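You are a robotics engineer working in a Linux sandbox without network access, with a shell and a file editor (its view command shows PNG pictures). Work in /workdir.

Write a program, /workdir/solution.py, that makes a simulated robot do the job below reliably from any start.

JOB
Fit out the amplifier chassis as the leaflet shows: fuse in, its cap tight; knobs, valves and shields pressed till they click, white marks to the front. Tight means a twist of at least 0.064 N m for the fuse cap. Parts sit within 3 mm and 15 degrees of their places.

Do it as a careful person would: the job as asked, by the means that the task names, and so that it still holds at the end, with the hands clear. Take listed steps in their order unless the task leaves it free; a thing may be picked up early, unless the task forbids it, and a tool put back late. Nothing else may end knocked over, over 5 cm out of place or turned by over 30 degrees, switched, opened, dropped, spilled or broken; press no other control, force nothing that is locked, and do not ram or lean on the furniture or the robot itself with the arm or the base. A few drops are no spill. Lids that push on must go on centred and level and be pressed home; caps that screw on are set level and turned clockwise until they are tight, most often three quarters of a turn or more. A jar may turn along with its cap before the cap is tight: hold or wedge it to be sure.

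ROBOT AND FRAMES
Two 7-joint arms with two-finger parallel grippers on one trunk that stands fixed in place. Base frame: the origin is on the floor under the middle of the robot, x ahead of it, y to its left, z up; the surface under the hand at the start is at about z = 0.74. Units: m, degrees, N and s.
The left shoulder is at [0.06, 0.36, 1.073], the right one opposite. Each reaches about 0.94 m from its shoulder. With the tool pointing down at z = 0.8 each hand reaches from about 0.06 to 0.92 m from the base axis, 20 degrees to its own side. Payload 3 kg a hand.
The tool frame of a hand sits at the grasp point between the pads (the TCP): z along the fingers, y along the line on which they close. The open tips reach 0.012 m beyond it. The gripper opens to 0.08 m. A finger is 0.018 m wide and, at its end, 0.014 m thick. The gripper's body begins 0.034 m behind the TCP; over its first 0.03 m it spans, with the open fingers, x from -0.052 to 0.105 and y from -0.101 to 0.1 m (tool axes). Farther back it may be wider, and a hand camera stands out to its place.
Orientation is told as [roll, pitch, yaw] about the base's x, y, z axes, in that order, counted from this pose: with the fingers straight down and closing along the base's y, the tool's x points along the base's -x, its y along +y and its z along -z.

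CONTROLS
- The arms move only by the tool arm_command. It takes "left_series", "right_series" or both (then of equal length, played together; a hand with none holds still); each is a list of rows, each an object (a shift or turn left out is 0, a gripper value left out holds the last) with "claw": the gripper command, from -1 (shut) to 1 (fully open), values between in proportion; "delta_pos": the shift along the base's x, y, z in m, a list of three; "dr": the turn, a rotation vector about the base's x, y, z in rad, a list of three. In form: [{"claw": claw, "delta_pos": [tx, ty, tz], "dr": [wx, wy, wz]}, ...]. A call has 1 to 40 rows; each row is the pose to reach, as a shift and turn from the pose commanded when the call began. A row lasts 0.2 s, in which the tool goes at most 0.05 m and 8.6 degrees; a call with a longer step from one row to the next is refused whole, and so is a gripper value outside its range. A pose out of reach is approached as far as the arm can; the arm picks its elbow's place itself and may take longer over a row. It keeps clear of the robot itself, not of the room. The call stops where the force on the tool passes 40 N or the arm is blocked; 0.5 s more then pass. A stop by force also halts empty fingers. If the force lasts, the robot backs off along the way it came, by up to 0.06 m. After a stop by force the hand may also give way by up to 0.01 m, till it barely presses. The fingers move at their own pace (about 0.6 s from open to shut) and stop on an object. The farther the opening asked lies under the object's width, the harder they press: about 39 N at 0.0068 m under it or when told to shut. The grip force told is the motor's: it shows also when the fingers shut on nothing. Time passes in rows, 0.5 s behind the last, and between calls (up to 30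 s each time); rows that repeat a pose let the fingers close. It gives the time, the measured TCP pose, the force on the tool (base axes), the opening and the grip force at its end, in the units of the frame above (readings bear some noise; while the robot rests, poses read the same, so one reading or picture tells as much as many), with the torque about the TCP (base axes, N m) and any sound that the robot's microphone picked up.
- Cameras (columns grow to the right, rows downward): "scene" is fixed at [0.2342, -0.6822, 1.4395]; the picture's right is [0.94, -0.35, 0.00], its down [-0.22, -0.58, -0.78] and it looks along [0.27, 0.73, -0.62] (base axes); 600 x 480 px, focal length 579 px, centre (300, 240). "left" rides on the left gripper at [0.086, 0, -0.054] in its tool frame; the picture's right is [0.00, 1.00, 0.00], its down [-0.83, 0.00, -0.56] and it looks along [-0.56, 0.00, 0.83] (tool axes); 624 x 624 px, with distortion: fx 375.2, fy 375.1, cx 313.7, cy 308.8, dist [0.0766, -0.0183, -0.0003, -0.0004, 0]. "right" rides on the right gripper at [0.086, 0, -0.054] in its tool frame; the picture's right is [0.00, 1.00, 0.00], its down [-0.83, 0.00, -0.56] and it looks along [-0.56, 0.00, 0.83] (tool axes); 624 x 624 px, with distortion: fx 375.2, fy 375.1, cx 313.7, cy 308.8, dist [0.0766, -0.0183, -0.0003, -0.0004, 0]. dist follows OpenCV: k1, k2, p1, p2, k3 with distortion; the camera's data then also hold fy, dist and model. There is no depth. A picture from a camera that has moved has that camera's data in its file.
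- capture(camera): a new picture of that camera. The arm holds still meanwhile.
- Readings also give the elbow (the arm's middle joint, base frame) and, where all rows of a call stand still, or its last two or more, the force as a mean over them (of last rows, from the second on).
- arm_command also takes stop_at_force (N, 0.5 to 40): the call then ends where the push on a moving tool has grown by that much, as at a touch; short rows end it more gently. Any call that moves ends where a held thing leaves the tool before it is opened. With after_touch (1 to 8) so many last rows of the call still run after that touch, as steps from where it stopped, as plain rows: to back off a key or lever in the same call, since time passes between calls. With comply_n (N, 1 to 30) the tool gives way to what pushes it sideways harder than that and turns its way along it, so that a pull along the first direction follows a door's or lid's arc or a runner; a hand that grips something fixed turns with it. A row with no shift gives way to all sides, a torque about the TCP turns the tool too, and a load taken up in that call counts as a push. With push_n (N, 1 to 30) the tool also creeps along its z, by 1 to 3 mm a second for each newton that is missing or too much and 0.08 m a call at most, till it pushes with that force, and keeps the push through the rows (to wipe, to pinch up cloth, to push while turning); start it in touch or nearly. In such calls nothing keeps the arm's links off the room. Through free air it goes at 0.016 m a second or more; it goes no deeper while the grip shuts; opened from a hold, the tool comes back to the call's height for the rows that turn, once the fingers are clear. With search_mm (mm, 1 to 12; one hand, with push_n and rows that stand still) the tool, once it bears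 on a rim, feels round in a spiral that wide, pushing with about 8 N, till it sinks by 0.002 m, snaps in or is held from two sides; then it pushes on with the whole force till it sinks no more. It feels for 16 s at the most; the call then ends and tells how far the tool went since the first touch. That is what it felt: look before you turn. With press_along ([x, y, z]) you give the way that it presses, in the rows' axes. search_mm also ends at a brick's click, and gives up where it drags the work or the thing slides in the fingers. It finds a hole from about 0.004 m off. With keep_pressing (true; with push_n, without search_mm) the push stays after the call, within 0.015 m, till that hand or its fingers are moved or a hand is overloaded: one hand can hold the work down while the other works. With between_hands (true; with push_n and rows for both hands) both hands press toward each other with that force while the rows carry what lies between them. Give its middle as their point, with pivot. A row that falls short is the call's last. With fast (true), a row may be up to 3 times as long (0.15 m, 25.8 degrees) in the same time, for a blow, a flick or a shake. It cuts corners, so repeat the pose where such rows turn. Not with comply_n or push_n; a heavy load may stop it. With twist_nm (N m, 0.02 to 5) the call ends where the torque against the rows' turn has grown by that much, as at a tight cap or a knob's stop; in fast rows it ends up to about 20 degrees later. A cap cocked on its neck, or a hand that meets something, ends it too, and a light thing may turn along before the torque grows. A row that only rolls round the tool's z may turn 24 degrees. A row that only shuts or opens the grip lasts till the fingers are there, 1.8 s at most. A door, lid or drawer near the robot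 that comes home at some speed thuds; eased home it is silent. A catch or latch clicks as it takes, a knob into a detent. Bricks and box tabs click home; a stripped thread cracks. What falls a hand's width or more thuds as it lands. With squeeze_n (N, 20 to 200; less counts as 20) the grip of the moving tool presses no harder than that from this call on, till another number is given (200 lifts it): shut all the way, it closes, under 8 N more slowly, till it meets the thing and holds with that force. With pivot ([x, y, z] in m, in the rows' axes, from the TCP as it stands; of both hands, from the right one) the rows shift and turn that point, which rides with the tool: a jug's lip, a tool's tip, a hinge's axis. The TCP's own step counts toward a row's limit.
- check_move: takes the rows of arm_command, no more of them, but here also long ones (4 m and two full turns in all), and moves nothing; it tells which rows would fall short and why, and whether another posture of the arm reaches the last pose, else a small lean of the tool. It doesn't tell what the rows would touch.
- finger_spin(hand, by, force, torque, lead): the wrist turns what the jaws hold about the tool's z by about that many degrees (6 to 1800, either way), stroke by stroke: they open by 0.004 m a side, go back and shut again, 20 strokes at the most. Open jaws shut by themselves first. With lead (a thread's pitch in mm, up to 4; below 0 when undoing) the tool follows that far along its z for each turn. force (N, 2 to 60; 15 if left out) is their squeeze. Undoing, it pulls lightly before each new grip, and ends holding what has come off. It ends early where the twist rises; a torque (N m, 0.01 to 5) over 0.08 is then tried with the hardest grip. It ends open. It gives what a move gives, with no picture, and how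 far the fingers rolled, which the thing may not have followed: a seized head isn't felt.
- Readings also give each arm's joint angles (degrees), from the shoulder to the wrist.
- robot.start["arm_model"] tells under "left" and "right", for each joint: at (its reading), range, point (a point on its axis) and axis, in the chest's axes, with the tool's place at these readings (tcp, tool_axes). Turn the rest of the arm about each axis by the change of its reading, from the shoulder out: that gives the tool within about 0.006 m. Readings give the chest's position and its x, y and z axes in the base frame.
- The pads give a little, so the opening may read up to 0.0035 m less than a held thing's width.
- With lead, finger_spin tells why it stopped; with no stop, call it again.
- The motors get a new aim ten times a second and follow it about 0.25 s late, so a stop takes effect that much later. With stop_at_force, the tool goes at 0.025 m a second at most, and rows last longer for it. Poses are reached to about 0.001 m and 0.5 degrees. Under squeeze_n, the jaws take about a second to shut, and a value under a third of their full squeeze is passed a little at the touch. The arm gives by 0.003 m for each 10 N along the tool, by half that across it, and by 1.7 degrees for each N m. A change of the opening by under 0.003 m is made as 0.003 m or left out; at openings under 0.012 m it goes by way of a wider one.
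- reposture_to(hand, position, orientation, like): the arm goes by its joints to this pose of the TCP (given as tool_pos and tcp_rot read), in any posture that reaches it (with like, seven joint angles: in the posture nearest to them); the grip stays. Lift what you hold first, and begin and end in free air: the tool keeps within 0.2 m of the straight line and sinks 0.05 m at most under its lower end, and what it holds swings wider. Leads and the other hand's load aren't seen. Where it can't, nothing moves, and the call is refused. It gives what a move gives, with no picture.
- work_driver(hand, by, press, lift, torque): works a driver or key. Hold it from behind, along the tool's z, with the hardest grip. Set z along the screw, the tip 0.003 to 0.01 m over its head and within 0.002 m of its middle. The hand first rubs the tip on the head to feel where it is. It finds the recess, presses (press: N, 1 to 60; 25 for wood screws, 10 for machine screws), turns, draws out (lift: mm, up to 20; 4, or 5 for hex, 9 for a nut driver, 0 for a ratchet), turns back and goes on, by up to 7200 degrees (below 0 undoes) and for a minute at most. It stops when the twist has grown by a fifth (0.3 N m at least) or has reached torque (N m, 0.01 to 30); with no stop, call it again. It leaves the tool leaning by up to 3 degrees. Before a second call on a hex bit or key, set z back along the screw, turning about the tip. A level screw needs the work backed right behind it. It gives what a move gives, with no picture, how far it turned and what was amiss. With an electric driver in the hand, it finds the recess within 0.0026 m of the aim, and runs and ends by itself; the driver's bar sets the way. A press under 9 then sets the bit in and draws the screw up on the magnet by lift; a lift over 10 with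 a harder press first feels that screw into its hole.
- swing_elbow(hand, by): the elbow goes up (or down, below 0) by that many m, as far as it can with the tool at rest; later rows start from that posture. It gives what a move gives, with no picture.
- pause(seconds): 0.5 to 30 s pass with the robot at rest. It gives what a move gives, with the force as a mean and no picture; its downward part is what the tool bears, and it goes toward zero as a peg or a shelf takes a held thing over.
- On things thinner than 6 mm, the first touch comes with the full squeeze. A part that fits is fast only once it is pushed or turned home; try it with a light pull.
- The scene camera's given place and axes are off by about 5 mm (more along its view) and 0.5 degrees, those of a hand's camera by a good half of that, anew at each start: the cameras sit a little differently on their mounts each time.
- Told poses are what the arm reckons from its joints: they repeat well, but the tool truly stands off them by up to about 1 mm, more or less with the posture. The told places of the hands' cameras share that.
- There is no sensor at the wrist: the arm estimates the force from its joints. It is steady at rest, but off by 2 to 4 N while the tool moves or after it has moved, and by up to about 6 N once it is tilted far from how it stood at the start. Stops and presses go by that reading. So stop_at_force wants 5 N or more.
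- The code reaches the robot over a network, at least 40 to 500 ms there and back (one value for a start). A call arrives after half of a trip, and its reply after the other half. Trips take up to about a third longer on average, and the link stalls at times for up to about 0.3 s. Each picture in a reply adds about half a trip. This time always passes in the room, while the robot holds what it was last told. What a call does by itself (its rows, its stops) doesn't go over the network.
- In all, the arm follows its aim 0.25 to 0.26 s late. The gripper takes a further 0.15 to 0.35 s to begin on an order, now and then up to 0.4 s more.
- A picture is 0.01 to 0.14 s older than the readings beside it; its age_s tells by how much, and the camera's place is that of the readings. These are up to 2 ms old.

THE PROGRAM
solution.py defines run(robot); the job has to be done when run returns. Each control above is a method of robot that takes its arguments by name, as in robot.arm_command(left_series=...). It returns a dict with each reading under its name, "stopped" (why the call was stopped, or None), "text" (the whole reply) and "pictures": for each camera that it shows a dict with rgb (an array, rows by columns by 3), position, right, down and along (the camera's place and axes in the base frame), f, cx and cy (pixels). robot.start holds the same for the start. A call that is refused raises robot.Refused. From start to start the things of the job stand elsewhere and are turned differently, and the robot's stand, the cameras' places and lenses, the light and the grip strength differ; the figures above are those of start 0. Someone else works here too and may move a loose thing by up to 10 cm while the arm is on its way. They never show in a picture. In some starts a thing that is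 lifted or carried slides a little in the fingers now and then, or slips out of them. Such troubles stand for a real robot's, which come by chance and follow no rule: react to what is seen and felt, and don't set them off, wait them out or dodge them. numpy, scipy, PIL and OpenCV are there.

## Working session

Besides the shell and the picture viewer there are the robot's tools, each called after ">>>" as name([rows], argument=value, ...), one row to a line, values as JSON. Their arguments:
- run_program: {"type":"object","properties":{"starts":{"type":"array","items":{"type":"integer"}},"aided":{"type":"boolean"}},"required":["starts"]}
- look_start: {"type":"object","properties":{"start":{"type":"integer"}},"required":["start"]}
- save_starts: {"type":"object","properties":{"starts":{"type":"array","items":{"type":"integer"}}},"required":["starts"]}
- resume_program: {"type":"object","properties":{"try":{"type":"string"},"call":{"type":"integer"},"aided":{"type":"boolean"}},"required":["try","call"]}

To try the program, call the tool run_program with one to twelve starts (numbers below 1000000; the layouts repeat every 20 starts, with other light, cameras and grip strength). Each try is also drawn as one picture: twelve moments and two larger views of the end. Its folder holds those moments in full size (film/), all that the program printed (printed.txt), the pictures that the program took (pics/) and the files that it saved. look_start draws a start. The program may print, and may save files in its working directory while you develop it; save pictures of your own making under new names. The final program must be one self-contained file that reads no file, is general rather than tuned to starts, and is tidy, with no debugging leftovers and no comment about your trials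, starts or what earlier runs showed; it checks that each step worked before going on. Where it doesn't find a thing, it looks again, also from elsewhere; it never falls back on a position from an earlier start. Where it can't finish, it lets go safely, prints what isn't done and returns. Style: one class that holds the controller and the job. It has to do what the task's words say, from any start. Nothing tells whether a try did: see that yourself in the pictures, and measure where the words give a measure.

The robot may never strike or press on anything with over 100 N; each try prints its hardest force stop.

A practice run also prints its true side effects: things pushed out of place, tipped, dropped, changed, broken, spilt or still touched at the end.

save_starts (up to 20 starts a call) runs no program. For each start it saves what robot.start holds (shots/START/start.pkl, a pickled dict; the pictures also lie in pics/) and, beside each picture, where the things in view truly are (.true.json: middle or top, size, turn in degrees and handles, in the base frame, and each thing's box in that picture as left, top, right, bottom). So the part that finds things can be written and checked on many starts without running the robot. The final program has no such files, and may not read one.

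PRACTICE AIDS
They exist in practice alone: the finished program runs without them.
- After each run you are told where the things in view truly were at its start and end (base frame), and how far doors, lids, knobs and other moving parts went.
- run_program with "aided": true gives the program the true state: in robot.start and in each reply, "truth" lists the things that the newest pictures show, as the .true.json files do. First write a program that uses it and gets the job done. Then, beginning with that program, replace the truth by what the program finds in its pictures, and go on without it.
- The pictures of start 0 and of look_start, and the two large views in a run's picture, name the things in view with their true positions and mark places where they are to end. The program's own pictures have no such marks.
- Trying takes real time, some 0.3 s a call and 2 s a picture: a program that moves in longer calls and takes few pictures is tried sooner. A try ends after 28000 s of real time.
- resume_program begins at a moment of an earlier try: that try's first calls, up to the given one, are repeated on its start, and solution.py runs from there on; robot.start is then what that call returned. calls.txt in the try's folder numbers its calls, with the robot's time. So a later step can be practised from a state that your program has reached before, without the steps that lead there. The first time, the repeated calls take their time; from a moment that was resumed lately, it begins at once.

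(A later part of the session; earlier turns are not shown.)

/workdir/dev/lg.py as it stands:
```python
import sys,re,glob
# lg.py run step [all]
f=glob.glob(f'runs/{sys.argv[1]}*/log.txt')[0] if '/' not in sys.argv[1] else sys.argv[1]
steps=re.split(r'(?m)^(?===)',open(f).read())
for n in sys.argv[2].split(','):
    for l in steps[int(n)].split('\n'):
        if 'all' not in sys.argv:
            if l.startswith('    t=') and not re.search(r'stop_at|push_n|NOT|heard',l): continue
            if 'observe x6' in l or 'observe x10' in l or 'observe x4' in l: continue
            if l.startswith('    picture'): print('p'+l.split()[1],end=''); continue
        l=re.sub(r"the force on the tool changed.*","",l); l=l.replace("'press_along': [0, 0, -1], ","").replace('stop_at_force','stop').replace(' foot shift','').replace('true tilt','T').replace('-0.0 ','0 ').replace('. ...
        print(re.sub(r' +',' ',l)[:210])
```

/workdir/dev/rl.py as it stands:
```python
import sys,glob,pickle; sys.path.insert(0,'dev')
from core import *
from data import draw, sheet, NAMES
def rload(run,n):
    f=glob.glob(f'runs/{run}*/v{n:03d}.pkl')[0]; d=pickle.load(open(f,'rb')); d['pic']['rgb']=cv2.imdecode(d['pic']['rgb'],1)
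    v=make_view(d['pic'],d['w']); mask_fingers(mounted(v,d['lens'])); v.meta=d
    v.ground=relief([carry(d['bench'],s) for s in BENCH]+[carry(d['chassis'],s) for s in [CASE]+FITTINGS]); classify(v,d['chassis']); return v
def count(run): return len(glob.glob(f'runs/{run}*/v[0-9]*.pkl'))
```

>>> run_program(starts=[296,297,281,282,283,284], aided=true)

```text
start 296: the program ran to its end; ended at 1005 s after 455 calls; force stops 0; side effects: none; picture: runs/046_start296/film.png
truly, at the start (base frame, m): black pointer knob middle [0.35, 0.01, 0.757], turned -90.0 degrees; black pointer knob middle [0.35, -0.16, 0.757], turned -55.0 degrees; black pointer knob middle [0.35, -0.047, 0.757], turned -120.0 degrees; red pointer knob middle [0.364, -0.12, 0.757], turned -96.0 degrees; small valve middle [0.36, 0.145, 0.779], turned -90.0 degrees; valve shield middle [0.364, 0.234, 0.764], turned -40.0 degrees; small valve middle [0.42, 0.145, 0.779], turned -120.0 degrees; valve shield middle [0.42, 0.22, 0.779], turned -90.0 degrees; small valve middle [0.48, 0.145, 0.779], turned -75.0 degrees; valve shield middle [0.48, 0.22, 0.779], turned -90.0 degrees; power valve middle [0.505, -0.308, 0.8], turned -70.0 degrees; power valve middle [0.435, -0.308, 0.8], turned -90.0 degrees; rectifier valve middle [0.365, -0.308, 0.792], turned -125.0 degrees; fuse cap middle [0.278, -0.301, 0.75], turned -95.0 degrees; amplifier chassis middle [0.49, -0.08, 0.806], turned -90.0 degrees; brown parts board middle [0.45, -0.08, 0.752], turned -90.0 degrees
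truly, at the end (base frame, m): black pointer knob middle [0.435, -0.08, 0.813], turned -90.0 degrees; black pointer knob middle [0.435, 0.03, 0.813], turned -90.0 degrees; black pointer knob middle [0.435, -0.025, 0.813], turned -90.0 degrees; red pointer knob middle [0.435, -0.135, 0.813], turned -89.0 degrees; small valve middle [0.484, -0.08, 0.83], turned -90.0 degrees; valve shield middle [0.484, 0.03, 0.832], turned 144.0 degrees; small valve middle [0.484, -0.025, 0.83], turned -91.0 degrees; valve shield middle [0.484, -0.08, 0.832], turned -90.0 degrees; small valve middle [0.484, 0.03, 0.83], turned -91.0 degrees; valve shield middle [0.484, -0.025, 0.832], turned -91.0 degrees; power valve middle [0.538, -0.077, 0.853], turned -90.0 degrees; power valve middle [0.538, -0.022, 0.853], turned -90.0 degrees; rectifier valve middle [0.538, -0.132, 0.845], turned -91.0 degrees; fuse cap middle [0.484, -0.155, 0.825], turned 179.0 degrees; amplifier chassis middle [0.49, -0.08, 0.806], turned -90.0 degrees; brown parts board middle [0.45, -0.08, 0.752], turned -90.0 degrees
t=243 black knob (-0.055, 0.0) ok after 2 plans; t=381 slid fuse cap [ 1.5 -0.  -0.7] lean -0 spin -0; t=563 fuse cap (-0.006, -0.075) ok after 3 plans; t=877 shield (-0.006, 0.11) ok after 3 plans; t=898 slid rectifier [ 0.2 -0.  -0. ] lean -0 spin 7; t=900 slid rectifier [-0.2  0.   0. ] lean -0 spin -5; inspect min 0.63 
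U bls bl bl res fu U fu .06 .25 .40 .17 sm sm sm sh shs U x x x x U sh re po po | fitted 15 sim 1004s real 1035s

start 297: the program ran to its end; ended at 670 s after 393 calls; force stops 0; side effects: none; picture: runs/046_start297/film.png
truly, at the start (base frame, m): long fuse middle [0.515, -0.235, 0.765], turned -90.0 degrees; black pointer knob middle [0.481, 0.163, 0.757], turned -92.0 degrees; black pointer knob middle [0.5, -0.01, 0.757], turned -55.0 degrees; black pointer knob middle [0.493, 0.114, 0.757], turned -164.0 degrees; red pointer knob middle [0.5, 0.046, 0.757], turned -80.0 degrees; small valve middle [0.51, 0.295, 0.779], turned -90.0 degrees; valve shield middle [0.51, 0.37, 0.779], turned -90.0 degrees; small valve middle [0.57, 0.295, 0.779], turned -120.0 degrees; valve shield middle [0.567, 0.388, 0.764], turned 113.0 degrees; small valve middle [0.63, 0.295, 0.779], turned -75.0 degrees; valve shield middle [0.63, 0.37, 0.779], turned -90.0 degrees; power valve middle [0.655, -0.158, 0.8], turned -70.0 degrees; power valve middle [0.585, -0.158, 0.8], turned -90.0 degrees; rectifier valve middle [0.515, -0.158, 0.792], turned -125.0 degrees; fuse cap middle [0.649, -0.271, 0.761], turned -166.0 degrees; amplifier chassis middle [0.64, 0.07, 0.806], turned -90.0 degrees
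truly, at the end (base frame, m): black pointer knob middle [0.585, 0.18, 0.813], turned -91.0 degrees; black pointer knob middle [0.585, 0.07, 0.813], turned -91.0 degrees; black pointer knob middle [0.585, 0.125, 0.813], turned -90.0 degrees; red pointer knob middle [0.585, 0.015, 0.813], turned -89.0 degrees; small valve middle [0.634, 0.07, 0.83], turned -90.0 degrees; valve shield middle [0.634, 0.07, 0.832], turned -75.0 degrees; small valve middle [0.634, 0.125, 0.83], turned -87.0 degrees; valve shield middle [0.634, 0.18, 0.832], turned 43.0 degrees; small valve middle [0.634, 0.18, 0.83], turned -89.0 degrees; valve shield middle [0.634, 0.125, 0.832], turned -90.0 degrees; power valve middle [0.688, 0.073, 0.853], turned -89.0 degrees; power valve middle [0.688, 0.128, 0.853], turned -92.0 degrees; rectifier valve middle [0.688, 0.018, 0.845], turned -92.0 degrees; fuse cap middle [0.634, -0.005, 0.825], turned -166.0 degrees; amplifier chassis middle [0.64, 0.07, 0.806], turned -90.0 degrees; brown parts board middle [0.6, 0.07, 0.752], turned -90.0 degrees
t=569 shield (-0.006, 0.11) ok after 2 plans; t=614 slid power valve [0.3 0.  0. ] lean -0 spin -10; inspect min 0.68 
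U U bl bl bl re fu fu 0.04 .20 .09 .26 .11 U sm sm sm sh shs shs re po po | fitted 15 sim 670s real 733s

start 281: the program ran to its end; ended at 1268 s after 569 calls; force stops 0; side effects: none; picture: runs/046_start281/film.png
truly, at the start (base frame, m): black pointer knob middle [0.35, 0.16, 0.757], turned -90.0 degrees; black pointer knob middle [0.362, 0.001, 0.757], turned 33.0 degrees; black pointer knob middle [0.35, 0.103, 0.757], turned -120.0 degrees; red pointer knob middle [0.35, 0.046, 0.757], turned -80.0 degrees; small valve middle [0.36, 0.295, 0.779], turned -90.0 degrees; valve shield middle [0.36, 0.37, 0.779], turned -90.0 degrees; small valve middle [0.42, 0.295, 0.779], turned -120.0 degrees; valve shield middle [0.422, 0.387, 0.764], turned 37.0 degrees; small valve middle [0.48, 0.295, 0.779], turned -75.0 degrees; valve shield middle [0.48, 0.37, 0.779], turned -90.0 degrees; power valve middle [0.505, -0.158, 0.8], turned -70.0 degrees; power valve middle [0.435, -0.158, 0.8], turned -90.0 degrees; rectifier valve middle [0.365, -0.158, 0.792], turned -125.0 degrees; fuse cap middle [0.318, -0.215, 0.761], turned 157.0 degrees; amplifier chassis middle [0.49, 0.07, 0.806], turned -90.0 degrees; brown parts board middle [0.45, 0.07, 0.752], turned -90.0 degrees
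truly, at the end (base frame, m): black pointer knob middle [0.435, 0.18, 0.813], turned -89.0 degrees; black pointer knob middle [0.435, 0.07, 0.813], turned -90.0 degrees; black pointer knob middle [0.435, 0.125, 0.813], turned -91.0 degrees; red pointer knob middle [0.435, 0.015, 0.813], turned -90.0 degrees; small valve middle [0.484, 0.18, 0.83], turned -88.0 degrees; valve shield middle [0.484, 0.07, 0.832], turned -90.0 degrees; small valve middle [0.484, 0.07, 0.83], turned -90.0 degrees; valve shield middle [0.484, 0.18, 0.832], turned -167.0 degrees; small valve middle [0.484, 0.125, 0.83], turned -91.0 degrees; valve shield middle [0.484, 0.125, 0.832], turned -91.0 degrees; power valve middle [0.538, 0.073, 0.853], turned -87.0 degrees; power valve middle [0.538, 0.128, 0.853], turned -91.0 degrees; rectifier valve middle [0.538, 0.018, 0.845], turned -86.0 degrees; fuse cap middle [0.484, -0.005, 0.825], turned 156.0 degrees; amplifier chassis middle [0.49, 0.07, 0.806], turned -90.0 degrees; brown parts board middle [0.45, 0.07, 0.752], turned -90.0 degrees
t=199 black knob (-0.055, 0.055) ok after 2 plans; t=529 not seated small valve; t=710 small valve (-0.006, 0.0) ok after 6 plans; t=808 take failed small valve; t=953 small valve (-0.006, 0.11) ok after 6 plans; t=1128 shield (-0.006, 0.11) ok after 2 plans; t=1149 slid rectifier [-0.1 -0.   0. ] lean -0 spin 5; t=1240 slid power valve [ 0.4  0.  -0. ] lean 0 spin 5; inspect min 0.70 
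U bl bl bls U re fu fu .15 .18 .06 .21 sm U sm sm U sm shs shs U sh re po U po | fitted 15 sim 1267s real 1247s

start 282: the program ran to its end; ended at 826 s after 416 calls; force stops 0; side effects: none; picture: runs/046_start282/film.png
truly, at the start (base frame, m): long fuse middle [0.565, -0.385, 0.765], turned -90.0 degrees; black pointer knob middle [0.548, -0.002, 0.757], turned 138.0 degrees; black pointer knob middle [0.55, -0.16, 0.757], turned -55.0 degrees; black pointer knob middle [0.55, -0.047, 0.757], turned -120.0 degrees; red pointer knob middle [0.55, -0.104, 0.757], turned -80.0 degrees; small valve middle [0.56, 0.145, 0.779], turned -90.0 degrees; valve shield middle [0.559, 0.202, 0.764], turned 69.0 degrees; small valve middle [0.62, 0.145, 0.779], turned -120.0 degrees; valve shield middle [0.62, 0.22, 0.779], turned -90.0 degrees; small valve middle [0.68, 0.145, 0.779], turned -75.0 degrees; valve shield middle [0.68, 0.22, 0.779], turned -90.0 degrees; power valve middle [0.705, -0.308, 0.8], turned -70.0 degrees; power valve middle [0.635, -0.308, 0.8], turned -90.0 degrees; rectifier valve middle [0.565, -0.308, 0.792], turned -125.0 degrees; fuse cap middle [0.565, -0.208, 0.761], turned 123.0 degrees; amplifier chassis middle [0.69, -0.08, 0.806], turned -90.0 degrees
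truly, at the end (base frame, m): black pointer knob middle [0.635, 0.03, 0.813], turned -90.0 degrees; black pointer knob middle [0.635, -0.025, 0.813], turned -89.0 degrees; black pointer knob middle [0.635, -0.08, 0.813], turned -88.0 degrees; red pointer knob middle [0.635, -0.135, 0.813], turned -91.0 degrees; small valve middle [0.684, -0.08, 0.83], turned -89.0 degrees; valve shield middle [0.684, 0.03, 0.832], turned -135.0 degrees; small valve middle [0.684, -0.025, 0.83], turned -91.0 degrees; valve shield middle [0.684, -0.08, 0.832], turned -91.0 degrees; small valve middle [0.684, 0.03, 0.83], turned -88.0 degrees; valve shield middle [0.684, -0.025, 0.832], turned -91.0 degrees; power valve middle [0.738, -0.077, 0.853], turned -85.0 degrees; power valve middle [0.738, -0.022, 0.853], turned -88.0 degrees; rectifier valve middle [0.738, -0.132, 0.845], turned -88.0 degrees; fuse cap middle [0.684, -0.155, 0.825], turned 133.0 degrees; amplifier chassis middle [0.69, -0.08, 0.806], turned -90.0 degrees; brown parts board middle [0.65, -0.08, 0.752], turned -90.0 degrees
t=139 slid black knob [ 0.3 -0.  -0. ] lean -0 spin -16; t=268 red knob (-0.055, -0.055) ok after 2 plans; t=686 slid shield [-0.1 -0.   3.9] lean -0 spin 0; t=708 shield (-0.006, 0.11) ok after 2 plans; t=798 slid power valve [-0.1 -0.  -0. ] lean 0 spin 6; inspect min 0.72 
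U U bl U bl bl re fu fu .10 .32 .21 .17 sm sm sm sh sh U sh re po po | fitted 15 sim 825s real 894s

start 283: the program ran to its end; ended at 783 s after 387 calls; force stops 0; side effects: none; picture: runs/046_start283/film.png
truly, at the start (base frame, m): long fuse middle [0.465, -0.185, 0.765], turned -90.0 degrees; black pointer knob middle [0.45, 0.21, 0.757], turned -90.0 degrees; black pointer knob middle [0.45, 0.04, 0.757], turned -55.0 degrees; black pointer knob middle [0.44, 0.136, 0.757], turned -156.0 degrees; red pointer knob middle [0.45, 0.096, 0.757], turned -80.0 degrees; small valve middle [0.46, 0.345, 0.779], turned -90.0 degrees; valve shield middle [0.46, 0.42, 0.779], turned -90.0 degrees; small valve middle [0.52, 0.345, 0.779], turned -120.0 degrees; valve shield middle [0.52, 0.42, 0.779], turned -90.0 degrees; small valve middle [0.58, 0.345, 0.779], turned -75.0 degrees; valve shield middle [0.58, 0.42, 0.779], turned -90.0 degrees; power valve middle [0.605, -0.108, 0.8], turned -70.0 degrees; power valve middle [0.535, -0.108, 0.8], turned -90.0 degrees; rectifier valve middle [0.465, -0.108, 0.792], turned -125.0 degrees; fuse cap middle [0.485, -0.256, 0.75], turned 180.0 degrees; amplifier chassis middle [0.59, 0.12, 0.806], turned -90.0 degrees
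truly, at the end (base frame, m): black pointer knob middle [0.535, 0.12, 0.813], turned -90.0 degrees; black pointer knob middle [0.535, 0.175, 0.813], turned -90.0 degrees; black pointer knob middle [0.535, 0.23, 0.813], turned -89.0 degrees; red pointer knob middle [0.535, 0.065, 0.813], turned -89.0 degrees; small valve middle [0.584, 0.12, 0.83], turned -90.0 degrees; valve shield middle [0.584, 0.12, 0.832], turned -90.0 degrees; small valve middle [0.584, 0.175, 0.83], turned -90.0 degrees; valve shield middle [0.584, 0.175, 0.832], turned -91.0 degrees; small valve middle [0.584, 0.23, 0.83], turned -90.0 degrees; valve shield middle [0.584, 0.23, 0.832], turned -90.0 degrees; power valve middle [0.638, 0.123, 0.853], turned -88.0 degrees; power valve middle [0.638, 0.178, 0.853], turned -91.0 degrees; rectifier valve middle [0.638, 0.068, 0.845], turned -91.0 degrees; fuse cap middle [0.584, 0.045, 0.825], turned -161.0 degrees; amplifier chassis middle [0.59, 0.12, 0.806], turned -90.0 degrees; brown parts board middle [0.55, 0.12, 0.752], turned -90.0 degrees
t=441 fuse cap (-0.006, -0.075) ok after 2 plans; t=711 rectifier (0.048, -0.052) ok after 2 plans; inspect min 0.66 
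U bl bl bl re fu U U fu .14 .14 .10 .34 sm sm sm shs shs shs re po po | fitted 15 sim 782s real 827s

start 284: the program ran to its end; ended at 688 s after 375 calls; force stops 1, the hardest at 40 N; side effects: none; picture: runs/046_start284/film.png
truly, at the start (base frame, m): long fuse middle [0.515, -0.385, 0.765], turned -90.0 degrees; black pointer knob middle [0.5, 0.01, 0.757], turned -90.0 degrees; black pointer knob middle [0.5, -0.16, 0.757], turned -55.0 degrees; black pointer knob middle [0.5, -0.047, 0.757], turned -120.0 degrees; red pointer knob middle [0.5, -0.104, 0.757], turned -80.0 degrees; small valve middle [0.51, 0.145, 0.779], turned -90.0 degrees; valve shield middle [0.51, 0.22, 0.779], turned -90.0 degrees; small valve middle [0.57, 0.145, 0.779], turned -120.0 degrees; valve shield middle [0.57, 0.22, 0.779], turned -90.0 degrees; small valve middle [0.63, 0.145, 0.779], turned -75.0 degrees; valve shield middle [0.63, 0.22, 0.779], turned -90.0 degrees; power valve middle [0.655, -0.308, 0.8], turned -70.0 degrees; power valve middle [0.585, -0.308, 0.8], turned -90.0 degrees; rectifier valve middle [0.515, -0.308, 0.792], turned -125.0 degrees; fuse cap middle [0.497, -0.229, 0.761], turned 34.0 degrees; amplifier chassis middle [0.64, -0.08, 0.806], turned -90.0 degrees
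truly, at the end (base frame, m): black pointer knob middle [0.585, 0.03, 0.813], turned -90.0 degrees; black pointer knob middle [0.585, -0.08, 0.813], turned -90.0 degrees; black pointer knob middle [0.585, -0.025, 0.813], turned -90.0 degrees; red pointer knob middle [0.585, -0.135, 0.813], turned -89.0 degrees; small valve middle [0.634, -0.08, 0.83], turned -89.0 degrees; valve shield middle [0.634, -0.08, 0.832], turned -90.0 degrees; small valve middle [0.634, -0.025, 0.83], turned -90.0 degrees; valve shield middle [0.634, -0.025, 0.832], turned -91.0 degrees; small valve middle [0.634, 0.03, 0.83], turned -91.0 degrees; valve shield middle [0.634, 0.03, 0.832], turned -90.0 degrees; power valve middle [0.688, -0.077, 0.853], turned -90.0 degrees; power valve middle [0.688, -0.022, 0.853], turned -89.0 degrees; rectifier valve middle [0.688, -0.132, 0.845], turned -84.0 degrees; fuse cap middle [0.634, -0.155, 0.825], turned 34.0 degrees; amplifier chassis middle [0.64, -0.08, 0.806], turned -90.0 degrees; brown parts board middle [0.6, -0.08, 0.752], turned -90.0 degrees
t=599 slid rectifier [ 0. -0.  0.] lean -0 spin 5; inspect min 0.60 
U U bl bl bl re fu fu .35 .37 .35 sm sm sm shs shs shs re po po | fitted 15 sim 687s real 725s
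```

```bash
cd /workdir && python dev/lg.py 046_start281 7 all | cut -c1-220 | head -120
```

```text
== small valve (-0.006, 0.0)
 t=502.4 l n15 [400 500 1100 | 0 0 0.0] err [-0.5 0.2 0.3 | -0.1 -0.1 -0.2] F [-2.4, -0.3, 1.4] Tz -0.01 w 0.0292 J[-44, -36, 19, 146, 12, 68, -33] 
 plan 3.7s small valve rel [-129.8 224.1 778.7] tilt 0 mark 179 | err [-0.5 0.5 -0.3] T 0 mark -180 right cost 0.3 standing final True [359.5 295.5 797 | 0 0 0.0] -> [482.8 71.1 849 | 0 0 0.9]
 t=508 r n20 [359.5 295.5 897 | 0 0 0.0] err [-0.8 -0.3 -0.5 | -0.2 -0.2 0.2] F [-0.5, 2.1, 0.3] Tz -0.06 w 0.0342 J[37, 49, 38, 82, -32, 60, 82] 0.0341 
 picture 50 offset [0.77 0.57 0.41]
 observe x1 q 1.01 small valve rel [-129.1 224.4 778.8] tilt 0 mark 180 | err [ 0.1 0.7 -0.2] T 0 mark -180
 t=512.5 r n7 [360.1 295.7 832 | 0 0 0.0] err [-0.2 0 -0.3 | -0.2 -0.2 0.2] F [-0.5, 1.8, 0.5] Tz -0.02 w 0.0342 J[39, 54, 35, 82, -35, 55, 83] {'stop': 10} 
 picture 51 offset [0.48 0.47 0.33]
 observe x1 q 0.97 small valve rel [-129.2 224.2 778.8] tilt 0 mark 180 | err [ 0. 0.5 -0.2] T 0 mark -180
 observe x2 q 1.00 small valve rel [-129.2 224.2 778.8] tilt 0 mark 180 | err [ 0.1 0.6 -0.2] T 0 mark -180
 t=516 r n5 [359.6 295.1 796.7 | 0 0 0.0] err [-0.1 -0.2 -0.8 | -0.2 -0.2 0.2] F [-0.5, 0.9, 0.1] Tz -0.09 w 0.0342 J[40, 57, 33, 81, -36, 52, 83] {'stop': 10} 
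 t=517.6 r n1 [359.6 295.1 796.7 | 0 0 0.0] err [-0.1 -0.1 -0.5 | -0.1 -0.2 0.2] F [-0.4, 0.9, 0.3] Tz -0.1 w 0.0199 J[40, 57, 33, 81, -36, 52, 83] 0 
 picture 52 offset [0.48 0.36 0.23]
 took lens -0.00 lean -0.2 small valve rel [-129.1 224. 778.7] tilt 0.4 mark -180 | err [ 0.1 0.3 -0.3] T 0 mark -180
 t=521.3 r n9 [482.1 70.7 868.3 | 0 -0.2 -0.1] err [-0.5 0.1 0 | -0.2 0 0.3] F [-0.5, 1.0, 0.2] Tz 0 w 0.0199 J[7, 33, 40, 114, -31, 44, 66] 
 picture 53 offset [0.49 0.29 0.15]
 track q 1.02 [-0.02 -0. 0. ] lean -0.2->-0.2 spin -0.4 small valve rel [ -6.5 0. 850.7] tilt 0.4 mark -179 | err [ 0.3 0.1 -0.3] T 0 mark -180
 ticks 6 shift [ 1.26 -0.31] yaw -0.24 
 t=525.5 r n11 [483.4 70.5 848.4 | 0 -0.2 -0.6] err [-0.3 0.2 0.4 | -0.2 0 0.3] F [-0.8, 0.5, 1.2] Tz -0.08 w 0.0199 J[9, 35, 38, 114, -32, 42, 67] {'stop': 6} 
 entered True foot 804.4
 t=527.4 r n1 [483.4 70.5 848.4 | 0 -0.2 -0.6] err [-0.2 0.2 0.3 | -0.1 0 0.3] F [-0.4, 0.9, 1.1] Tz -0.05 w 0.0278 J[9, 35, 38, 114, -32, 42, 67] 0.0281 
 t=528.9 r n3 [483.2 70.7 888.7 | -0.1 -0.2 -0.3] err [0 -0.3 -0.1 | 0 0 0.0] F [-0.5, -0.2, 0.4] Tz 0.02 w 0.0278 J[7, 30, 41, 114, -28, 45, 64] 
 picture 54 offset [0.24 0.61 0.06]
 ticks 8 shift [ 0.02 -0.03] yaw -0.26 
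 seated False q 0.82 dz 8.6 small valve rel [ -6. -0. 839.3] tilt 0 mark -180 | err [ 0.1 -0.3 8.3] T 0 mark 179
 t=534.8 r n16 [400 -500 1100 | 0 0 0.0] err [-0.6 0.6 0 | -0.2 -0.1 -0.1] F [-0.7, 1.6, 0.5] Tz -0.21 w 0.0278 J[-30, -34, 7, 147, 4, 67, -26] 
 plan 3.4s small valve rel [ -6. -0. 839.3] tilt 0 mark -180 | err [ 0.1 -0.3 8.3] T 0 mark 179 left cost 0 standing final True [484.1 70.7 857.6 | 0 0 0.0] -> [484.1 70.7 849 | 0 0 -0.3]
 t=539 l n12 [484.1 70.7 957.6 | 0 0 0.0] err [-0.2 0.5 0.4 | 0.1 0 0.0] F [-1.6, 0.8, 2.7] Tz 0.07 w 0.0341 J[-39, 11, 74, 133, -16, 45, 45] 0.0341 
 picture 55 offset [-0.86 0.66 -0.49]
 observe x1 q 0.63 small valve rel [ 2.8 1.3 839.3] tilt 0 mark -176 | err [8.9 1. 8.3] T 0 mark 179
 t=543.6 l n7 [492.9 72 892.6 | 0 0 0.0] err [-0.2 -0.2 0.6 | 0.1 0 0.0] F [-2.7, -0.1, 1.2] Tz 0.09 w 0.0341 J[-25, 22, 58, 132, -30, 40, 55] {'stop': 10} 
 picture 56 offset [-0.66 0.97 -0.78]
 observe x1 q 0.75 small valve rel [ 0.7 3.2 839.3] tilt 0 mark -164 | err [6.7 2.9 8.3] T 0 mark 179
 observe x2 q 0.65 small valve rel [ 1.3 3.2 839.3] tilt 0 mark -166 | err [7.4 2.9 8.3] T 0 mark 179
 plan 1.1s small valve rel [ 1.3 3.2 839.3] tilt 0 mark -166 | err [7.4 2.9 8.3] T 0 mark 179 left cost 0.1 standing final True [491.4 73.9 857.6 | 0 0 10.0] -> [484.1 70.7 849 | 0 0 -4.3]
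 t=547.1 l n3 [491.4 73.9 957.6 | 0 0 10.0] err [-0.1 -0.5 0.3 | -0.1 0.2 0.0] F [-2.2, 0.4, 0.7] Tz -0.03 w 0.0341 J[-36, 11, 70, 132, -15, 46, 54] 0.0341 
 picture 57 offset [-0.48 0.85 -0.53]
 observe x1 q 0.71 small valve rel [ 11.5 -0.3 839.3] tilt 0 mark -48 | err [17.6 -0.7 8.3] T 0 mark 179
 t=551.6 l n7 [501.6 70.3 892.6 | 0 0 10.0] err [0.2 -0.2 -0.2 | 0 0.2 0.0] F [-3.3, -1.3, 3.5] Tz -0.04 w 0.0341 J[-23, 23, 56, 130, -29, 40, 64] {'stop': 10} 
 picture 58 offset [-0.9 0.82 -0.66]
 observe x1 q 0.45 small valve rel [ 10.7 0.8 839.3] tilt 0 mark 161 | err [16.8 0.4 8.3] T 0 mark 179
 observe x2 q 0.47 small valve rel [ 11.1 0.9 839.3] tilt 0 mark 163 | err [17.2 0.5 8.3] T 0 mark 179
 plan 1.3s small valve rel [ 11.1 0.9 839.3] tilt 0 mark 163 | err [17.2 0.5 8.3] T 0 mark 179 left cost 0.1 standing final True [501.2 71.5 857.6 | 0 0 0.0] -> [484.1 70.7 849 | 0 0 16.7]
 t=555.3 l n3 [501.2 71.5 957.6 | 0 0 0.0] err [0.1 0 0.6 | 0.2 -0.2 -0.2] F [-1.7, -0.5, -0.5] Tz 0 w 0.0341 J[-36, 15, 70, 130, -20, 47, 47] 0.0341 
 picture 59 offset [-0.89 0.59 -0.68]
 observe x1 q 0.75 small valve rel [ 18. -0.6 839.3] tilt 0 mark 41 | err [24.1 -0.9 8.3] T 0 mark 179
 t=559.8 l n7 [508.1 70.1 892.6 | 0 0 0.0] err [-0.3 0.3 0.3 | 0.2 -0.1 -0.1] F [-3.1, -0.5, 1.7] Tz 0.13 w 0.0341 J[-24, 24, 56, 129, -32, 41, 55] {'stop': 10} 
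 picture 60 offset [-0.71 0.75 -0.51]
 observe x1 q 0.35 small valve rel [ 13.5 0.5 839.3] tilt 0 mark -154 | err [19.6 0.1 8.3] T 0 mark 179
 t=563.6 l n9 [400.3 400.8 975 | 0 15 -0.1] err [-0.1 0.1 0.7 | -0.2 -0.2 0.1] F [-1.6, -0.4, 2.0] Tz 0.02 w 0.0794 J[-51, -27, 45, 152, 18, 64, -22] 0.08 
 picture 61 offset [-0.66 0.56 -0.69]
 t=566.4 l n5 [400.1 250.8 975 | 0 15 -0.1] err [-0.6 0.5 0.2 | 0 -0.1 0.1] F [-0.3, -0.3, 1.1] Tz -0.17 w 0.0794 J[-40, -29, 55, 149, 28, 68, -7] 0.08 
 picture 62 offset [-0.48 0.59 -0.5 ]
 t=569.1 l n5 [399.8 100.8 975 | 0 15 -0.1] err [-0.5 -0.2 0.1 | 0 -0.1 0.1] F [-1.8, 1.2, 1.8] Tz 0 w 0.0794 J[-41, -22, 73, 138, 31, 67, 12] 0.08 
 picture 63 offset [-0.61 1.29 -0.64]
 t=573.2 l n12 [400 500 1100 | 0 0 0.0] err [0.2 0.7 0.4 | -0.1 -0.1 -0.1] F [-1.6, -1.9, 1.7] Tz -0.07 w 0.0794 J[-48, -36, 23, 146, 14, 69, -35] 
 unwound left [-41.1, -21.8, 73.3, 137.6, 30.6, 66.7, 11.8] [-48.4, -36.5, 22.7, 146.2, 14.4, 68.6, -35.2] [400.2 500.7 1100.4 | -0.1 -0.1 -0.1]
 t=577.9 r n8 [399.3 -259.2 975 | 0 15 -0.1] err [-0.6 0.3 -0.7 | -0.3 -0.2 0.3] F [-0.9, 0.7, 0.6] Tz 0.02 w 0.08 J[-17, -21, 32, 150, 15, 63, 3] 0.08 
 picture 64 offset [0.32 0.31 0.68]
 t=580.8 r n5 [399.5 -109.2 975 | 0 15 -0.1] err [-0.4 0.3 -0.3 | -0.3 -0.2 0.3] F [-1.5, 0.4, 0.0] Tz 0.08 w 0.08 J[-10, -9, 43, 140, 16, 61, 22] 0.08 
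 picture 65 offset [0.52 0.32 0.38]
 t=583.6 r n5 [399.7 40.8 975 | 0 15 -0.1] err [-0.4 0.1 -0.1 | -0.3 -0.2 0.3] F [-1.1, 0.8, 1.2] Tz -0.04 w 0.08 J[-4, 13, 52, 122, 0, 60, 48] 0.08 
 picture 66 offset [ 0.32 0.99 -0.03]
 observe x6 q 0.67 shield rel [-12.2 300.1 779.5] tilt 0 mark -1 | err [-0.7 0.9 0.5] T 0 mark -180
 observe x6 q 0.76 shield rel [-63.3 311. 762.6] tilt 89.7 mark 46 | err [-0.8 1. -1.4] T 90 mark -135
 observe x6 q 1.04 shield rel [-132. 299.5 779.5] tilt 0 mark 1 | err [-0.6 0.8 0.5] T 0 mark -180
 observe x6 q 0.78 power valve rel [ 16.9 -228.7 800. ] tilt 0 mark -162 | err [ 0.9 -0.1 0. ] T 0 mark -160
 observe x6 q 0.71 power valve rel [ -53.9 -228.2 800. ] tilt 0 mark -179 | err [ 0.1 0.7 -0. ] T 0 mark -180
 observe x6 q 0.56 rectifier rel [-123.7 -228.6 792. ] tilt 0 mark 148 | err [ 0.3 0.7 -0. ] T 0 mark 145
 observe x6 q 0.80 small valve rel [-12.6 225.5 778.7] tilt 0 mark -164 | err [-1.4 1.3 -0.3] T 0 mark -165
 observe x6 q 0.78 small valve rel [-72.3 225.2 778.7] tilt 0 mark 148 | err [-1.1 1.2 -0.3] T 0 mark 150
 stock 10s: 8 loose
 t=596.5 r n15 [400 -500 1100 | 0 0 0.0] err [-0.9 0 -0.3 | 0.1 -0.1 0.1] F [-1.5, 2.2, -0.3] Tz 0.01 w 0.08 J[-28, -34, 5, 147, 3, 67, -26] 
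 t=598.7 l n6 [293.5 431 969.3 | 0 20 -0.1] err [-0.2 0.2 -0.3 | -0.1 0 0.2] F [-2.1, 0.0, 3.1] Tz -0.12 w 0.0794 J[-20, -36, 7, 166, -1, 69, -14] 0.08 
 picture 67 offset [-0.67 0.85 -0.22]
 t=601.8 l n7 [293.2 191 969.3 | 0 20 -0.1] err [-0.4 0.1 -0.3 | 0 0 0.2] F [-3.3, 0.3, 1.9] Tz -0.16 w 0.0794 J[2, -31, 29, 160, 24, 69, 12] 0.08 
 picture 68 offset [-0.78 1.02 -0.73]
 t=605.6 l n9 [546.3 430.6 964.1 | 0 25 -0.1] err [0.3 0.5 -0.1 | -0.2 -0.1 -0.1] F [-3.7, -0.6, 0.9] Tz -0.16 w 0.0794 J[-19, 12, 12, 116, -5, 76, -4] 0.08 
 picture 69 offset [-1.02 0.59 -0.47]
 t=608.8 l n7 [545.9 190.6 964.1 | 0 25 -0.1] err [-0.8 0 0 | 0.1 -0.1 0.1] F [-1.3, 0.3, 0.8] Tz -0.23 w 0.0794 J[-4, 16, 22, 112, 2, 76, 18] 0.08 
 picture 70 offset [-0.08 0.97 -0.1 ]
 t=612.9 l n11 [400 500 1100 | 0 0 0.0] err [-0.6 0.4 0.1 | 0 0.1 0.2] F [-2.4, -0.4, 1.6] Tz -0.04 w 0.0794 J[-23, -34, 0, 147, 0, 67, -22] 
 t=615.5 r n8 [292.4 -289 969.3 | 0 20 -0.1] err [-0.7 0.1 0 | -0.3 -0.3 0.2] F [-0.9, 1.9, -0.5] Tz -0.03 w 0.08 J[-11, -40, 26, 166, 19, 73, -2] 0.08 
 picture 71 offset [0.55 0.72 0.4 ]
 t=618.7 r n7 [292.8 -49 969.3 | 0 20 -0.1] err [-0.2 0.6 0.3 | -0.3 -0.3 0.2] F [-0.8, 2.1, 0.3] Tz 0.04 w 0.08 J[-3, -17, 50, 145, 29, 65, 27] 0.08 
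 picture 72 offset [0.52 0.41 0.38]
 t=622.3 r n9 [545.1 -289.4 964.1 | 0 25 -0.1] err [-0.2 -0.5 -0.6 | -0.1 0 0.2] F [-0.7, 1.1, 0.5] Tz 0.02 w 0.08 J[-24, 14, 33, 117, -4, 76, 11] 0.08 
 picture 73 offset [0.16 1.07 0.46]
 t=625.9 r n7 [545.5 -49.4 964.1 | 0 25 -0.1] err [-0.8 0.2 0 | -0.1 0 0.2] F [-0.6, 1.5, 0.0] Tz -0.01 w 0.08 J[-4, 30, 39, 100, -5, 78, 36] 0.08 
 picture 74 offset [0.77 0.89 0.27]
 observe x8 q 0.88 shield rel [-12.1 300.1 779.5] tilt 0 mark -2 | err [-0.6 0.8 0.5] T 0 mark -180
 observe x8 q 0.72 shield rel [-64. 310.5 763.8] tilt 89.8 mark 46 | err [-1.5 0.5 -0.2] T 90 mark -135
 observe x8 q 0.57 shield rel [-132.3 299.6 779.5] tilt 0 mark 2 | err [-0.8 0.9 0.5] T 0 mark -180
 observe x8 q 0.77 power valve rel [ 16.2 -228.3 800. ] tilt 0 mark -160 | err [ 0.2 0.3 -0. ] T 0 mark -160
 observe x8 q 0.62 power valve rel [ -53.9 -228.3 800. ] tilt 0 mark 179 | err [ 0.1 0.6 -0. ] T 0 mark -180
 observe x8 q 0.56 rectifier rel [-122.9 -228.1 792. ] tilt 0 mark 150 | err [ 1.2 1.2 -0. ] T 0 mark 145
 observe x8 q 1.03 small valve rel [-11.8 225.3 778.7] tilt 0 mark -165 | err [-0.7 1.1 -0.3] T 0 mark -165
 observe x8 q 0.89 small valve rel [-71.8 224.9 778.7] tilt 0 mark 148 | err [-0.7 1. -0.3] T 0 mark 150
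 observe x8 q 0.81 small valve rel [ -6.4 1.4 836.8] tilt 180 mark -172 | err [-0.3 1.2 5.8] T 0 mark 179
 stock 7s: 9 loose
 plan 11.0s small valve rel [ -6.4 1.4 836.8] tilt 180 mark -172 | err [-0.3 1.2 5.8] T 0 mark 179 right cost 9.2 lying final False [483.7 72.2 855 | 0 -40 0.0] -> [321.4 86.7 767.2 | 0 50 120.0]
 t=642.6 r n10 [483.7 72.2 955 | 0 -40 0.0] err [0.1 0 0.1 | -0.3 -0.3 0.2] F [-0.6, -1.5, 0.9] Tz 0.05 w 0.0344 J[24, 14, 26, 125, -74, 36, 109] 0.0341 
 picture 75 offset [0.72 0.31 0.08]
 observe x1 q 0.81 small valve rel [ -6.1 0.5 836.8] tilt 180 mark -1 | err [-0. 0.3 5.8] T 0 mark 179
 t=646.9 r n7 [484 71.3 890 | 0 -40 0.0] err [0.2 -0.2 0.6 | -0.3 -0.2 0.2] F [-1.1, -1.3, 0.5] Tz 0.04 w 0.0344 J[30, 22, 19, 124, -84, 35, 119] {'stop': 10} 
 picture 76 offset [0.71 0.4 0.13]
 observe x1 q 0.81 small valve rel [ -4.7 0.7 836.8] tilt 180 mark 44 | err [1.4 0.4 5.8] T 0 mark 179
 observe x2 q 0.80 small valve rel [ -5.1 0.6 836.8] tilt 180 mark 65 | err [1. 0.3 5.8] T 0 mark 179
 t=650.4 r n5 [484.3 70.9 854.9 | 0 -40 0.0] err [-0.5 0.2 0.1 | -0.2 -0.2 0.2] F [-0.3, -0.7, 1.2] Tz -0.06 w 0.0344 J[80, 30, -34, 124, -70, 16, 119] {'stop': 10} 
 t=651.9 r n1 [484.3 70.9 854.9 | 0 -40 0.0] err [-0.4 0 0.2 | -0.3 -0.2 0.2] F [-0.3, -1.0, 1.3] Tz -0.08 w 0.0197 J[79, 30, -34, 124, -70, 16, 119] 0 
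 picture 77 offset [0.72 0.45 0.08]
 took lens 0.05 lean 139.8 small valve rel [ -6.8 0.6 836.7] tilt 179.6 mark -134 | err [-0.7 0.3 5.7] T 1 mark 179
 t=658.4 r n23 [321.4 86.7 787.2 | 0 50 120.0] err [-0.6 0.6 -0.1 | -0.2 -0.2 0.0] F [-1.0, 1.4, 1.7] Tz 0.04 w 0.0197 J[53, 44, 20, 104, -48, 82, -18] 
 picture 78 offset [0.7 0.18 0.31]
 track q 0.40 [-0.46 -0. -0.54] lean 139.8->139.8 spin -1.9 small valve rel [-159.5 0.8 788.7] tilt 90 mark -60 | err [-2.4 5.2 1.7] T 90 mark -60
 t=660.7 r n1 [321.4 86.7 779.2 | 0 50 120.0] err [-0.6 0.5 0 | -0.1 -0.2 0.0] F [-0.1, 2.0, 1.3] Tz -0.05 w 0.0197 J[54, 44, 20, 104, -48, 82, -18] 
 t=663.2 r n8 [321.4 86.7 765.2 | 0 50 120.0] err [-0.6 -0.2 -0.1 | -0.1 -0.2 0.0] F [0.0, 1.1, 2.3] Tz 0.05 w 0.0197 J[54, 46, 20, 103, -49, 81, -18] {'stop': 6} 
 t=665.1 r n1 [321.4 86.7 765.2 | 0 50 120.0] err [-0.6 -0.2 0.1 | -0.1 -0.2 0.0] F [-0.1, 1.2, 2.4] Tz 0.06 w 0.0277 J[54, 46, 20, 103, -49, 81, -18] 0.0281 
 t=666.7 r n3 [320.8 86.5 805.3 | -0.1 49.8 120.0] err [-0.2 0.3 0 | 0 -0.1 0.1] F [-0.4, 1.9, 1.5] Tz -0.09 w 0.0277 J[53, 41, 21, 106, -47, 83, -19] 
 t=672.5 r n20 [400 -500 1100 | 0 0 0.0] err [-0.8 -0.3 -0.2 | 0 -0.2 0.0] F [-2.1, 1.6, 0.6] Tz -0.1 w 0.0277 J[-5, -35, -16, 147, -10, 68, -14] 
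```

```bash
cd /workdir && python dev/lg.py 046_start281 9 | cut -c1-220 | head -90
```

```text
== small valve (-0.006, 0.11)
 plan 7.3s small valve rel [-158.7 -0. 766.7] tilt 90 mark -60 | err [-2.6 5.3 6.7] T 90 mark -60 right cost 3 lying final False [319.4 90.2 769.3 | 0 5 120.1] -> [352.4 70.9 764.6 | 0 5 0.0]
p89 observe x1 q 0.88 small valve rel [-156.5 -0.8 759.1] tilt 89.8 mark -61 | err [-0.4 4.6 -0.9] T 90 mark -60
 t=759.6 r n8 [321.6 89.5 796.7 | 0 5 120.1] err [-0.5 0.4 -0.2 | -0.1 -0.4 0.1] F [-1.3, 1.6, 0.4] Tz -0.08 w 0.0337 J[47, 26, 12, 130, -20, 28, -44] {'stop': 10} 
p90 observe x1 q 0.79 small valve rel [-157.9 -1.7 759.2] tilt 89.5 mark -60 | err [-1.8 3.6 -0.8] T 90 mark -60
 observe x2 q 0.84 small valve rel [-158. -1.4 759.1] tilt 90 mark -59 | err [-2. 3.9 -0.9] T 90 mark -60
 plan 6.8s small valve rel [-158. -1.4 759.1] tilt 90 mark -59 | err [-2. 3.9 -0.9] T 90 mark -60 left cost 3.6 lying final False [319.9 88.8 769.8 | 0 0 -59.5] -> [334.1 -27.6 770 | 0 0 -100.0]
p91 observe x1 q 0.90 small valve rel [-158.6 -2.3 759.1] tilt 90.6 mark -60 | err [-2.6 3.1 -0.9] T 90 mark -60
 t=776.6 l n7 [319.3 87.9 804.8 | 0 0 -59.5] err [-1.1 0.9 -0.3 | 0.3 -0.1 -0.0] F [-1.3, -0.8, 2.2] Tz -0.02 w 0.034 J[3, 12, 36, 158, -33, 14, 11] {'stop': 10} 
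p92 observe x1 q 0.80 small valve rel [-159.5 -1.2 759.3] tilt 89.7 mark -58 | err [-3.5 4.1 -0.7] T 90 mark -60
 observe x2 q 0.85 small valve rel [-158.4 -2.4 759.2] tilt 90.1 mark -60 | err [-2.4 2.9 -0.8] T 90 mark -60
 t=780.1 l n5 [319.9 87.3 770.4 | 0 0 -60.1] err [-0.9 1.2 -0.3 | 0.3 -0.1 0.1] F [-2.1, -0.9, 0.7] Tz 0.06 w 0.034 J[14, 20, 22, 155, -48, 10, 22] {'stop': 10} 
p93 took lens -0.18 lean -89.3 small valve rel [-159.1 -2.5 759.4] tilt 89.4 mark -60 | err [-3. 2.9 -0.6] T 89 mark -58
p94 track q 0.80 [ 0.01 0. -0. ] lean -89.3->-89.3 spin -0.3 small valve rel [-159.7 -121.2 778.4] tilt 89.5 mark -100 | err [ 0.1 3.2 -0.6] T 89 mark -98
 t=790.4 l n8 [334.1 -27.6 768 | 0 0 -100.0] err [-0.2 0.8 1.4 | 0 -0.1 0.2] F [-1.6, -0.6, 3.8] Tz 0.04 w 0.0193 J[13, 32, 35, 137, -48, 24, -11] {'stop': 6} ["stopped in row 8 (left hand): 
 plan 2.2s small valve rel [-159.5 -120.3 758.7] tilt 89.2 mark -100 | err [ 0.3 4. -1.3] T 90 mark -98 left cost 11.4 standing final False [326.2 -67 769.1 | 0 40 -99.8] -> [375.3 -14.2 794.1 | 0 -49.2 0.0]
p95 observe x1 q 0.86 small valve rel [-160.3 -118.8 759.2] tilt 90 mark -96 | err [-0.5 5.5 -0.8] T 90 mark -98
 t=803.1 l n7 [325.4 -65.4 804.5 | 0 40 -99.8] err [-0.6 -0.3 -0.3 | 0.5 -0.1 0.3] F [-2.7, 0.4, 2.0] Tz -0.16 w 0.0343 J[33, 42, 36, 108, -43, 81, -6] {'stop': 10} 
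p96 observe x1 q 0.85 small valve rel [-160.2 -119.5 759.4] tilt 89.9 mark -97 | err [-0.4 4.8 -0.6] T 90 mark -98
 observe x2 q 0.90 small valve rel [-159.7 -116.9 759.1] tilt 90.9 mark -97 | err [ 0.1 7.5 -0.9] T 90 mark -98
 t=806.8 l n5 [327.5 -64.6 771.9 | 0 40 -97.0] err [-0.7 -0.2 5.6 | 0.4 0.1 -0.0] F [-1.5, -0.3, 1.7] Tz -0.11 w 0.0343 J[33, 46, 35, 106, -44, 81, -4] {'stop': 10} ["stopped in row 5 (left hand): 
p97p98p99p100p101p102 stock 8s: 7 loose
 plan 9.8s small valve rel [-159.1 -123.7 759. ] tilt 88.9 mark 84 | err [ 0.7 0.6 -1. ] T 90 mark -98 left cost 2 lying final False [330.2 -47.5 769.8 | 0 0 -96.4] -> [325.4 70.9 770 | 0 -1.1 0.0]
p103 observe x1 q 1.00 small valve rel [-160.4 -124.1 759. ] tilt 89.2 mark 83 | err [-0.5 0.3 -1. ] T 90 mark -98
 t=855.3 l n7 [329 -47.9 804.8 | 0 0 -96.4] err [0.1 0.3 0.4 | -0.5 -0.1 0.1] F [-2.1, -0.9, 2.4] Tz 0.13 w 0.0341 J[27, 23, 26, 138, -24, 24, -23] {'stop': 10} 
p104 observe x1 q 1.01 small valve rel [-160.8 -124. 759. ] tilt 89.6 mark 83 | err [-0.9 0.3 -1. ] T 90 mark -98
 observe x2 q 1.00 small valve rel [-160.6 -124.3 758.8] tilt 89.5 mark 83 | err [-0.8 0.1 -1.2] T 90 mark -98
 t=858.9 l n5 [329.6 -49 770.3 | 0 0 -97.2] err [0.2 0.2 0.2 | -0.5 -0.1 -0.1] F [-1.8, -0.7, 2.4] Tz 0.04 w 0.0341 J[31, 28, 21, 136, -29, 20, -20] {'stop': 10} 
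p105 took lens 0.01 lean 90.4 small valve rel [-160.5 -125. 758.7] tilt 90.2 mark 83 | err [-0.6 -0.7 -1.3] T 90 mark -98
p106 track q 0.78 [-0.18 0. 0. ] lean 90.4->90.4 spin -0.3 small valve rel [-157.9 0.6 778.5] tilt 91.6 mark 180 | err [ 1.2 1. -0.5] T 91 mark 0
 t=870.5 l n8 [325.4 70.9 768 | 0 -1.1 0.0] err [-0.1 0.4 2.5 | -0.2 -0.2 -0.4] F [-0.6, 1.7, 2.7] Tz 0.03 w 0.0194 J[35, 18, 7, 154, -26, 7, 68] {'stop': 6} ["stopped in row 8 (left hand): 
 plan 3.4s small valve rel [-157.8 0.9 758.5] tilt 91.7 mark 180 | err [ 1.2 1.3 -0.5] T 90 mark 0 right cost 9.6 standing final False [313 72.4 767.4 | 0 -35 -0.4] -> [325.8 79.1 793.7 | 0 56.7 120.0]
p107 observe x1 q 0.97 small valve rel [-158. -0.5 759.2] tilt 90.1 mark 179 | err [ 1.1 -0.1 0.2] T 90 mark 0
 t=887.3 r n7 [312.9 71 803.1 | 0 -35 -0.4] err [-0.7 0.2 0.7 | -0.3 0 0.4] F [-1.4, -0.9, 2.1] Tz -0.03 w 0.0338 J[-48, -48, 125, 142, 24, 5, 64] {'stop': 10} 
p108 observe x1 q 0.73 small valve rel [-157.8 -0.2 759.3] tilt 90.4 mark 180 | err [1.3 0.2 0.3] T 90 mark 0
 observe x2 q 0.88 small valve rel [-158. -0.4 759.3] tilt 90.2 mark 179 | err [ 1.1 -0.1 0.3] T 90 mark 0
 t=891 r n5 [312.4 70.5 767.2 | 0 -35 -0.6] err [-0.8 0.2 0.8 | -0.3 0.1 0.6] F [-0.6, -0.4, 0.9] Tz -0.17 w 0.0338 J[-53, -51, 132, 140, 25, 2, 66] {'stop': 10} 
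p109 took lens 0.06 lean 54.9 small valve rel [-157.7 -0.4 759.3] tilt 89.7 mark 179 | err [ 1.4 -0. -0.7] T 90 mark 0
p110 track q 0.87 [0.09 0. 0.14] lean 54.9->54.9 spin -3.2 small valve rel [-158.4 0. 795.9] tilt 1.8 mark 109 | err [ 0.6 -0.6 -0.1] T 2 mark 109
 t=903.7 r n8 [326.2 78 792.5 | 0 54.9 120.0] err [-0.4 0.8 2 | 0.3 -0.2 0.6] F [-0.6, 1.7, 2.1] Tz 0.07 w 0.0196 J[-74, -50, 143, 107, -12, 70, -42] {'stop': 6} ["stopped in row 8 (right hand): 
 unwound right [-71.5, -45.2, 139.9, 108.7, -13.6, 72.2, -43.6] [-134.6, 61.1, 128.1, 142.9, -43.7, 86.7, 17.0] [399.6 -500.9 1099.7 | -0.1 0.1 0.0]
 plan 6.7s small valve rel [-158.7 -0.3 775.8] tilt 0 mark 109 | err [ 0.4 0.1 -0.2] T 0 mark 109 left cost 0.6 standing final True [330.4 71.1 794 | 0 0 -40.0] -> [483.3 181.1 849 | 0 0 30.8]
p111 observe x1 q 1.12 small valve rel [-160.3 0.8 775.7] tilt 0 mark 112 | err [-1.2 1.1 -0.3] T 0 mark 109
 t=926.7 l n7 [328.8 72.1 829 | 0 0 -40.0] err [-0.6 -0.1 0.2 | 0 0.1 0.4] F [-1.3, 0.4, 2.4] Tz -0.03 w 0.0344 J[30, 6, 16, 157, -6, 17, 11] {'stop': 10} 
p112 observe x1 q 1.10 small valve rel [-160.9 0.5 775.7] tilt 0 mark 109 | err [-1.9 0.9 -0.3] T 0 mark 109
 observe x2 q 1.11 small valve rel [-160.4 0.7 775.8] tilt 0 mark 112 | err [-1.3 1.1 -0.2] T 0 mark 109
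 t=930.3 l n5 [329.2 71.6 794.7 | 0 0 -40.0] err [-0.1 -0.4 -0.4 | 0 0.1 0.4] F [-2.9, -1.1, 3.7] Tz 0.03 w 0.0344 J[32, 14, 12, 155, -13, 12, 17] {'stop': 10} 
p113 took lens 0.04 lean 0.1 small valve rel [-160.4 0.6 775.8] tilt 0.4 mark 108 | err [-1.3 1. -0.2] T 0 mark 109
p114 track q 0.95 [-0.15 0. -0. ] lean 0.1->0.1 spin 0.9 small valve rel [ -6.3 109.2 850.9] tilt 0.4 mark 179 | err [ 0. 0.3 -0.1] T 0 mark -179
 ticks 5 shift [ 0.35 -0.13] yaw -0.07 
 t=940.3 l n11 [484 180.4 849 | 0 0.1 32.7] err [0.1 -0.4 0.8 | 0.2 0.1 0.3] F [-1.3, 0.9, 1.2] Tz 0.02 w 0.0199 J[15, 10, 8, 145, -3, 25, 58] {'stop': 6} 
 entered True foot 804.8
p115 ticks 6 shift [0.02 0.04] yaw -0.08 
 seated True q 1.07 dz 0.1 small valve rel [ -6. 110. 830.9] tilt 0 mark -178 | err [-0.4 1. -0.1] T 0 mark -178
 t=951.8 l n22 [484 180.3 848.9 | 0 0 0.0] err [0.7 -0.7 20.6 | 0.1 0.3 0.7] F [-1.6, -0.7, 5.1] Tz 0.08 w 0 J[13, 7, 10, 145, -2, 28, 25] {'stop': 28} ['heard: snap', "stopped in row 15 (left hand): 
```

```bash
cd /workdir && cat dev/cr.py | head -30; python dev/cr.py 046_start281 53,54,55,56 0.484,0.07,0.835 110
```

```text
from rl import *
# cr.py RUN n,n x,y,z(base) [half px] : crops round a point
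run=sys.argv[1]; P=np.array(eval(sys.argv[3])); h=int(sys.argv[4]) if len(sys.argv)>4 else 45; ims=[]
for n in map(int,sys.argv[2].split(',')):
    v=rload(run,n); c=project(v,P[None])[0]
    if (np.abs(c-312)>330).any(): continue
    s=130/h; M=np.array([[s,0,-(c[0]-h)*s],[0,s,-(c[1]-h)*s]],np.float32)
    im=cv2.warpAffine((v.rgb/255.)**0.8*255,M,(260,260),flags=cv2.INTER_CUBIC).clip(0,255).astype(np.uint8)[::-1,::-1,::-1].copy(); cv2.putText(im,str(n),(5,20),0,0.7,(0,255,255),2); ims.append(im)
sheet(ims,min(len(ims),4),'/tmp/v.png')
```

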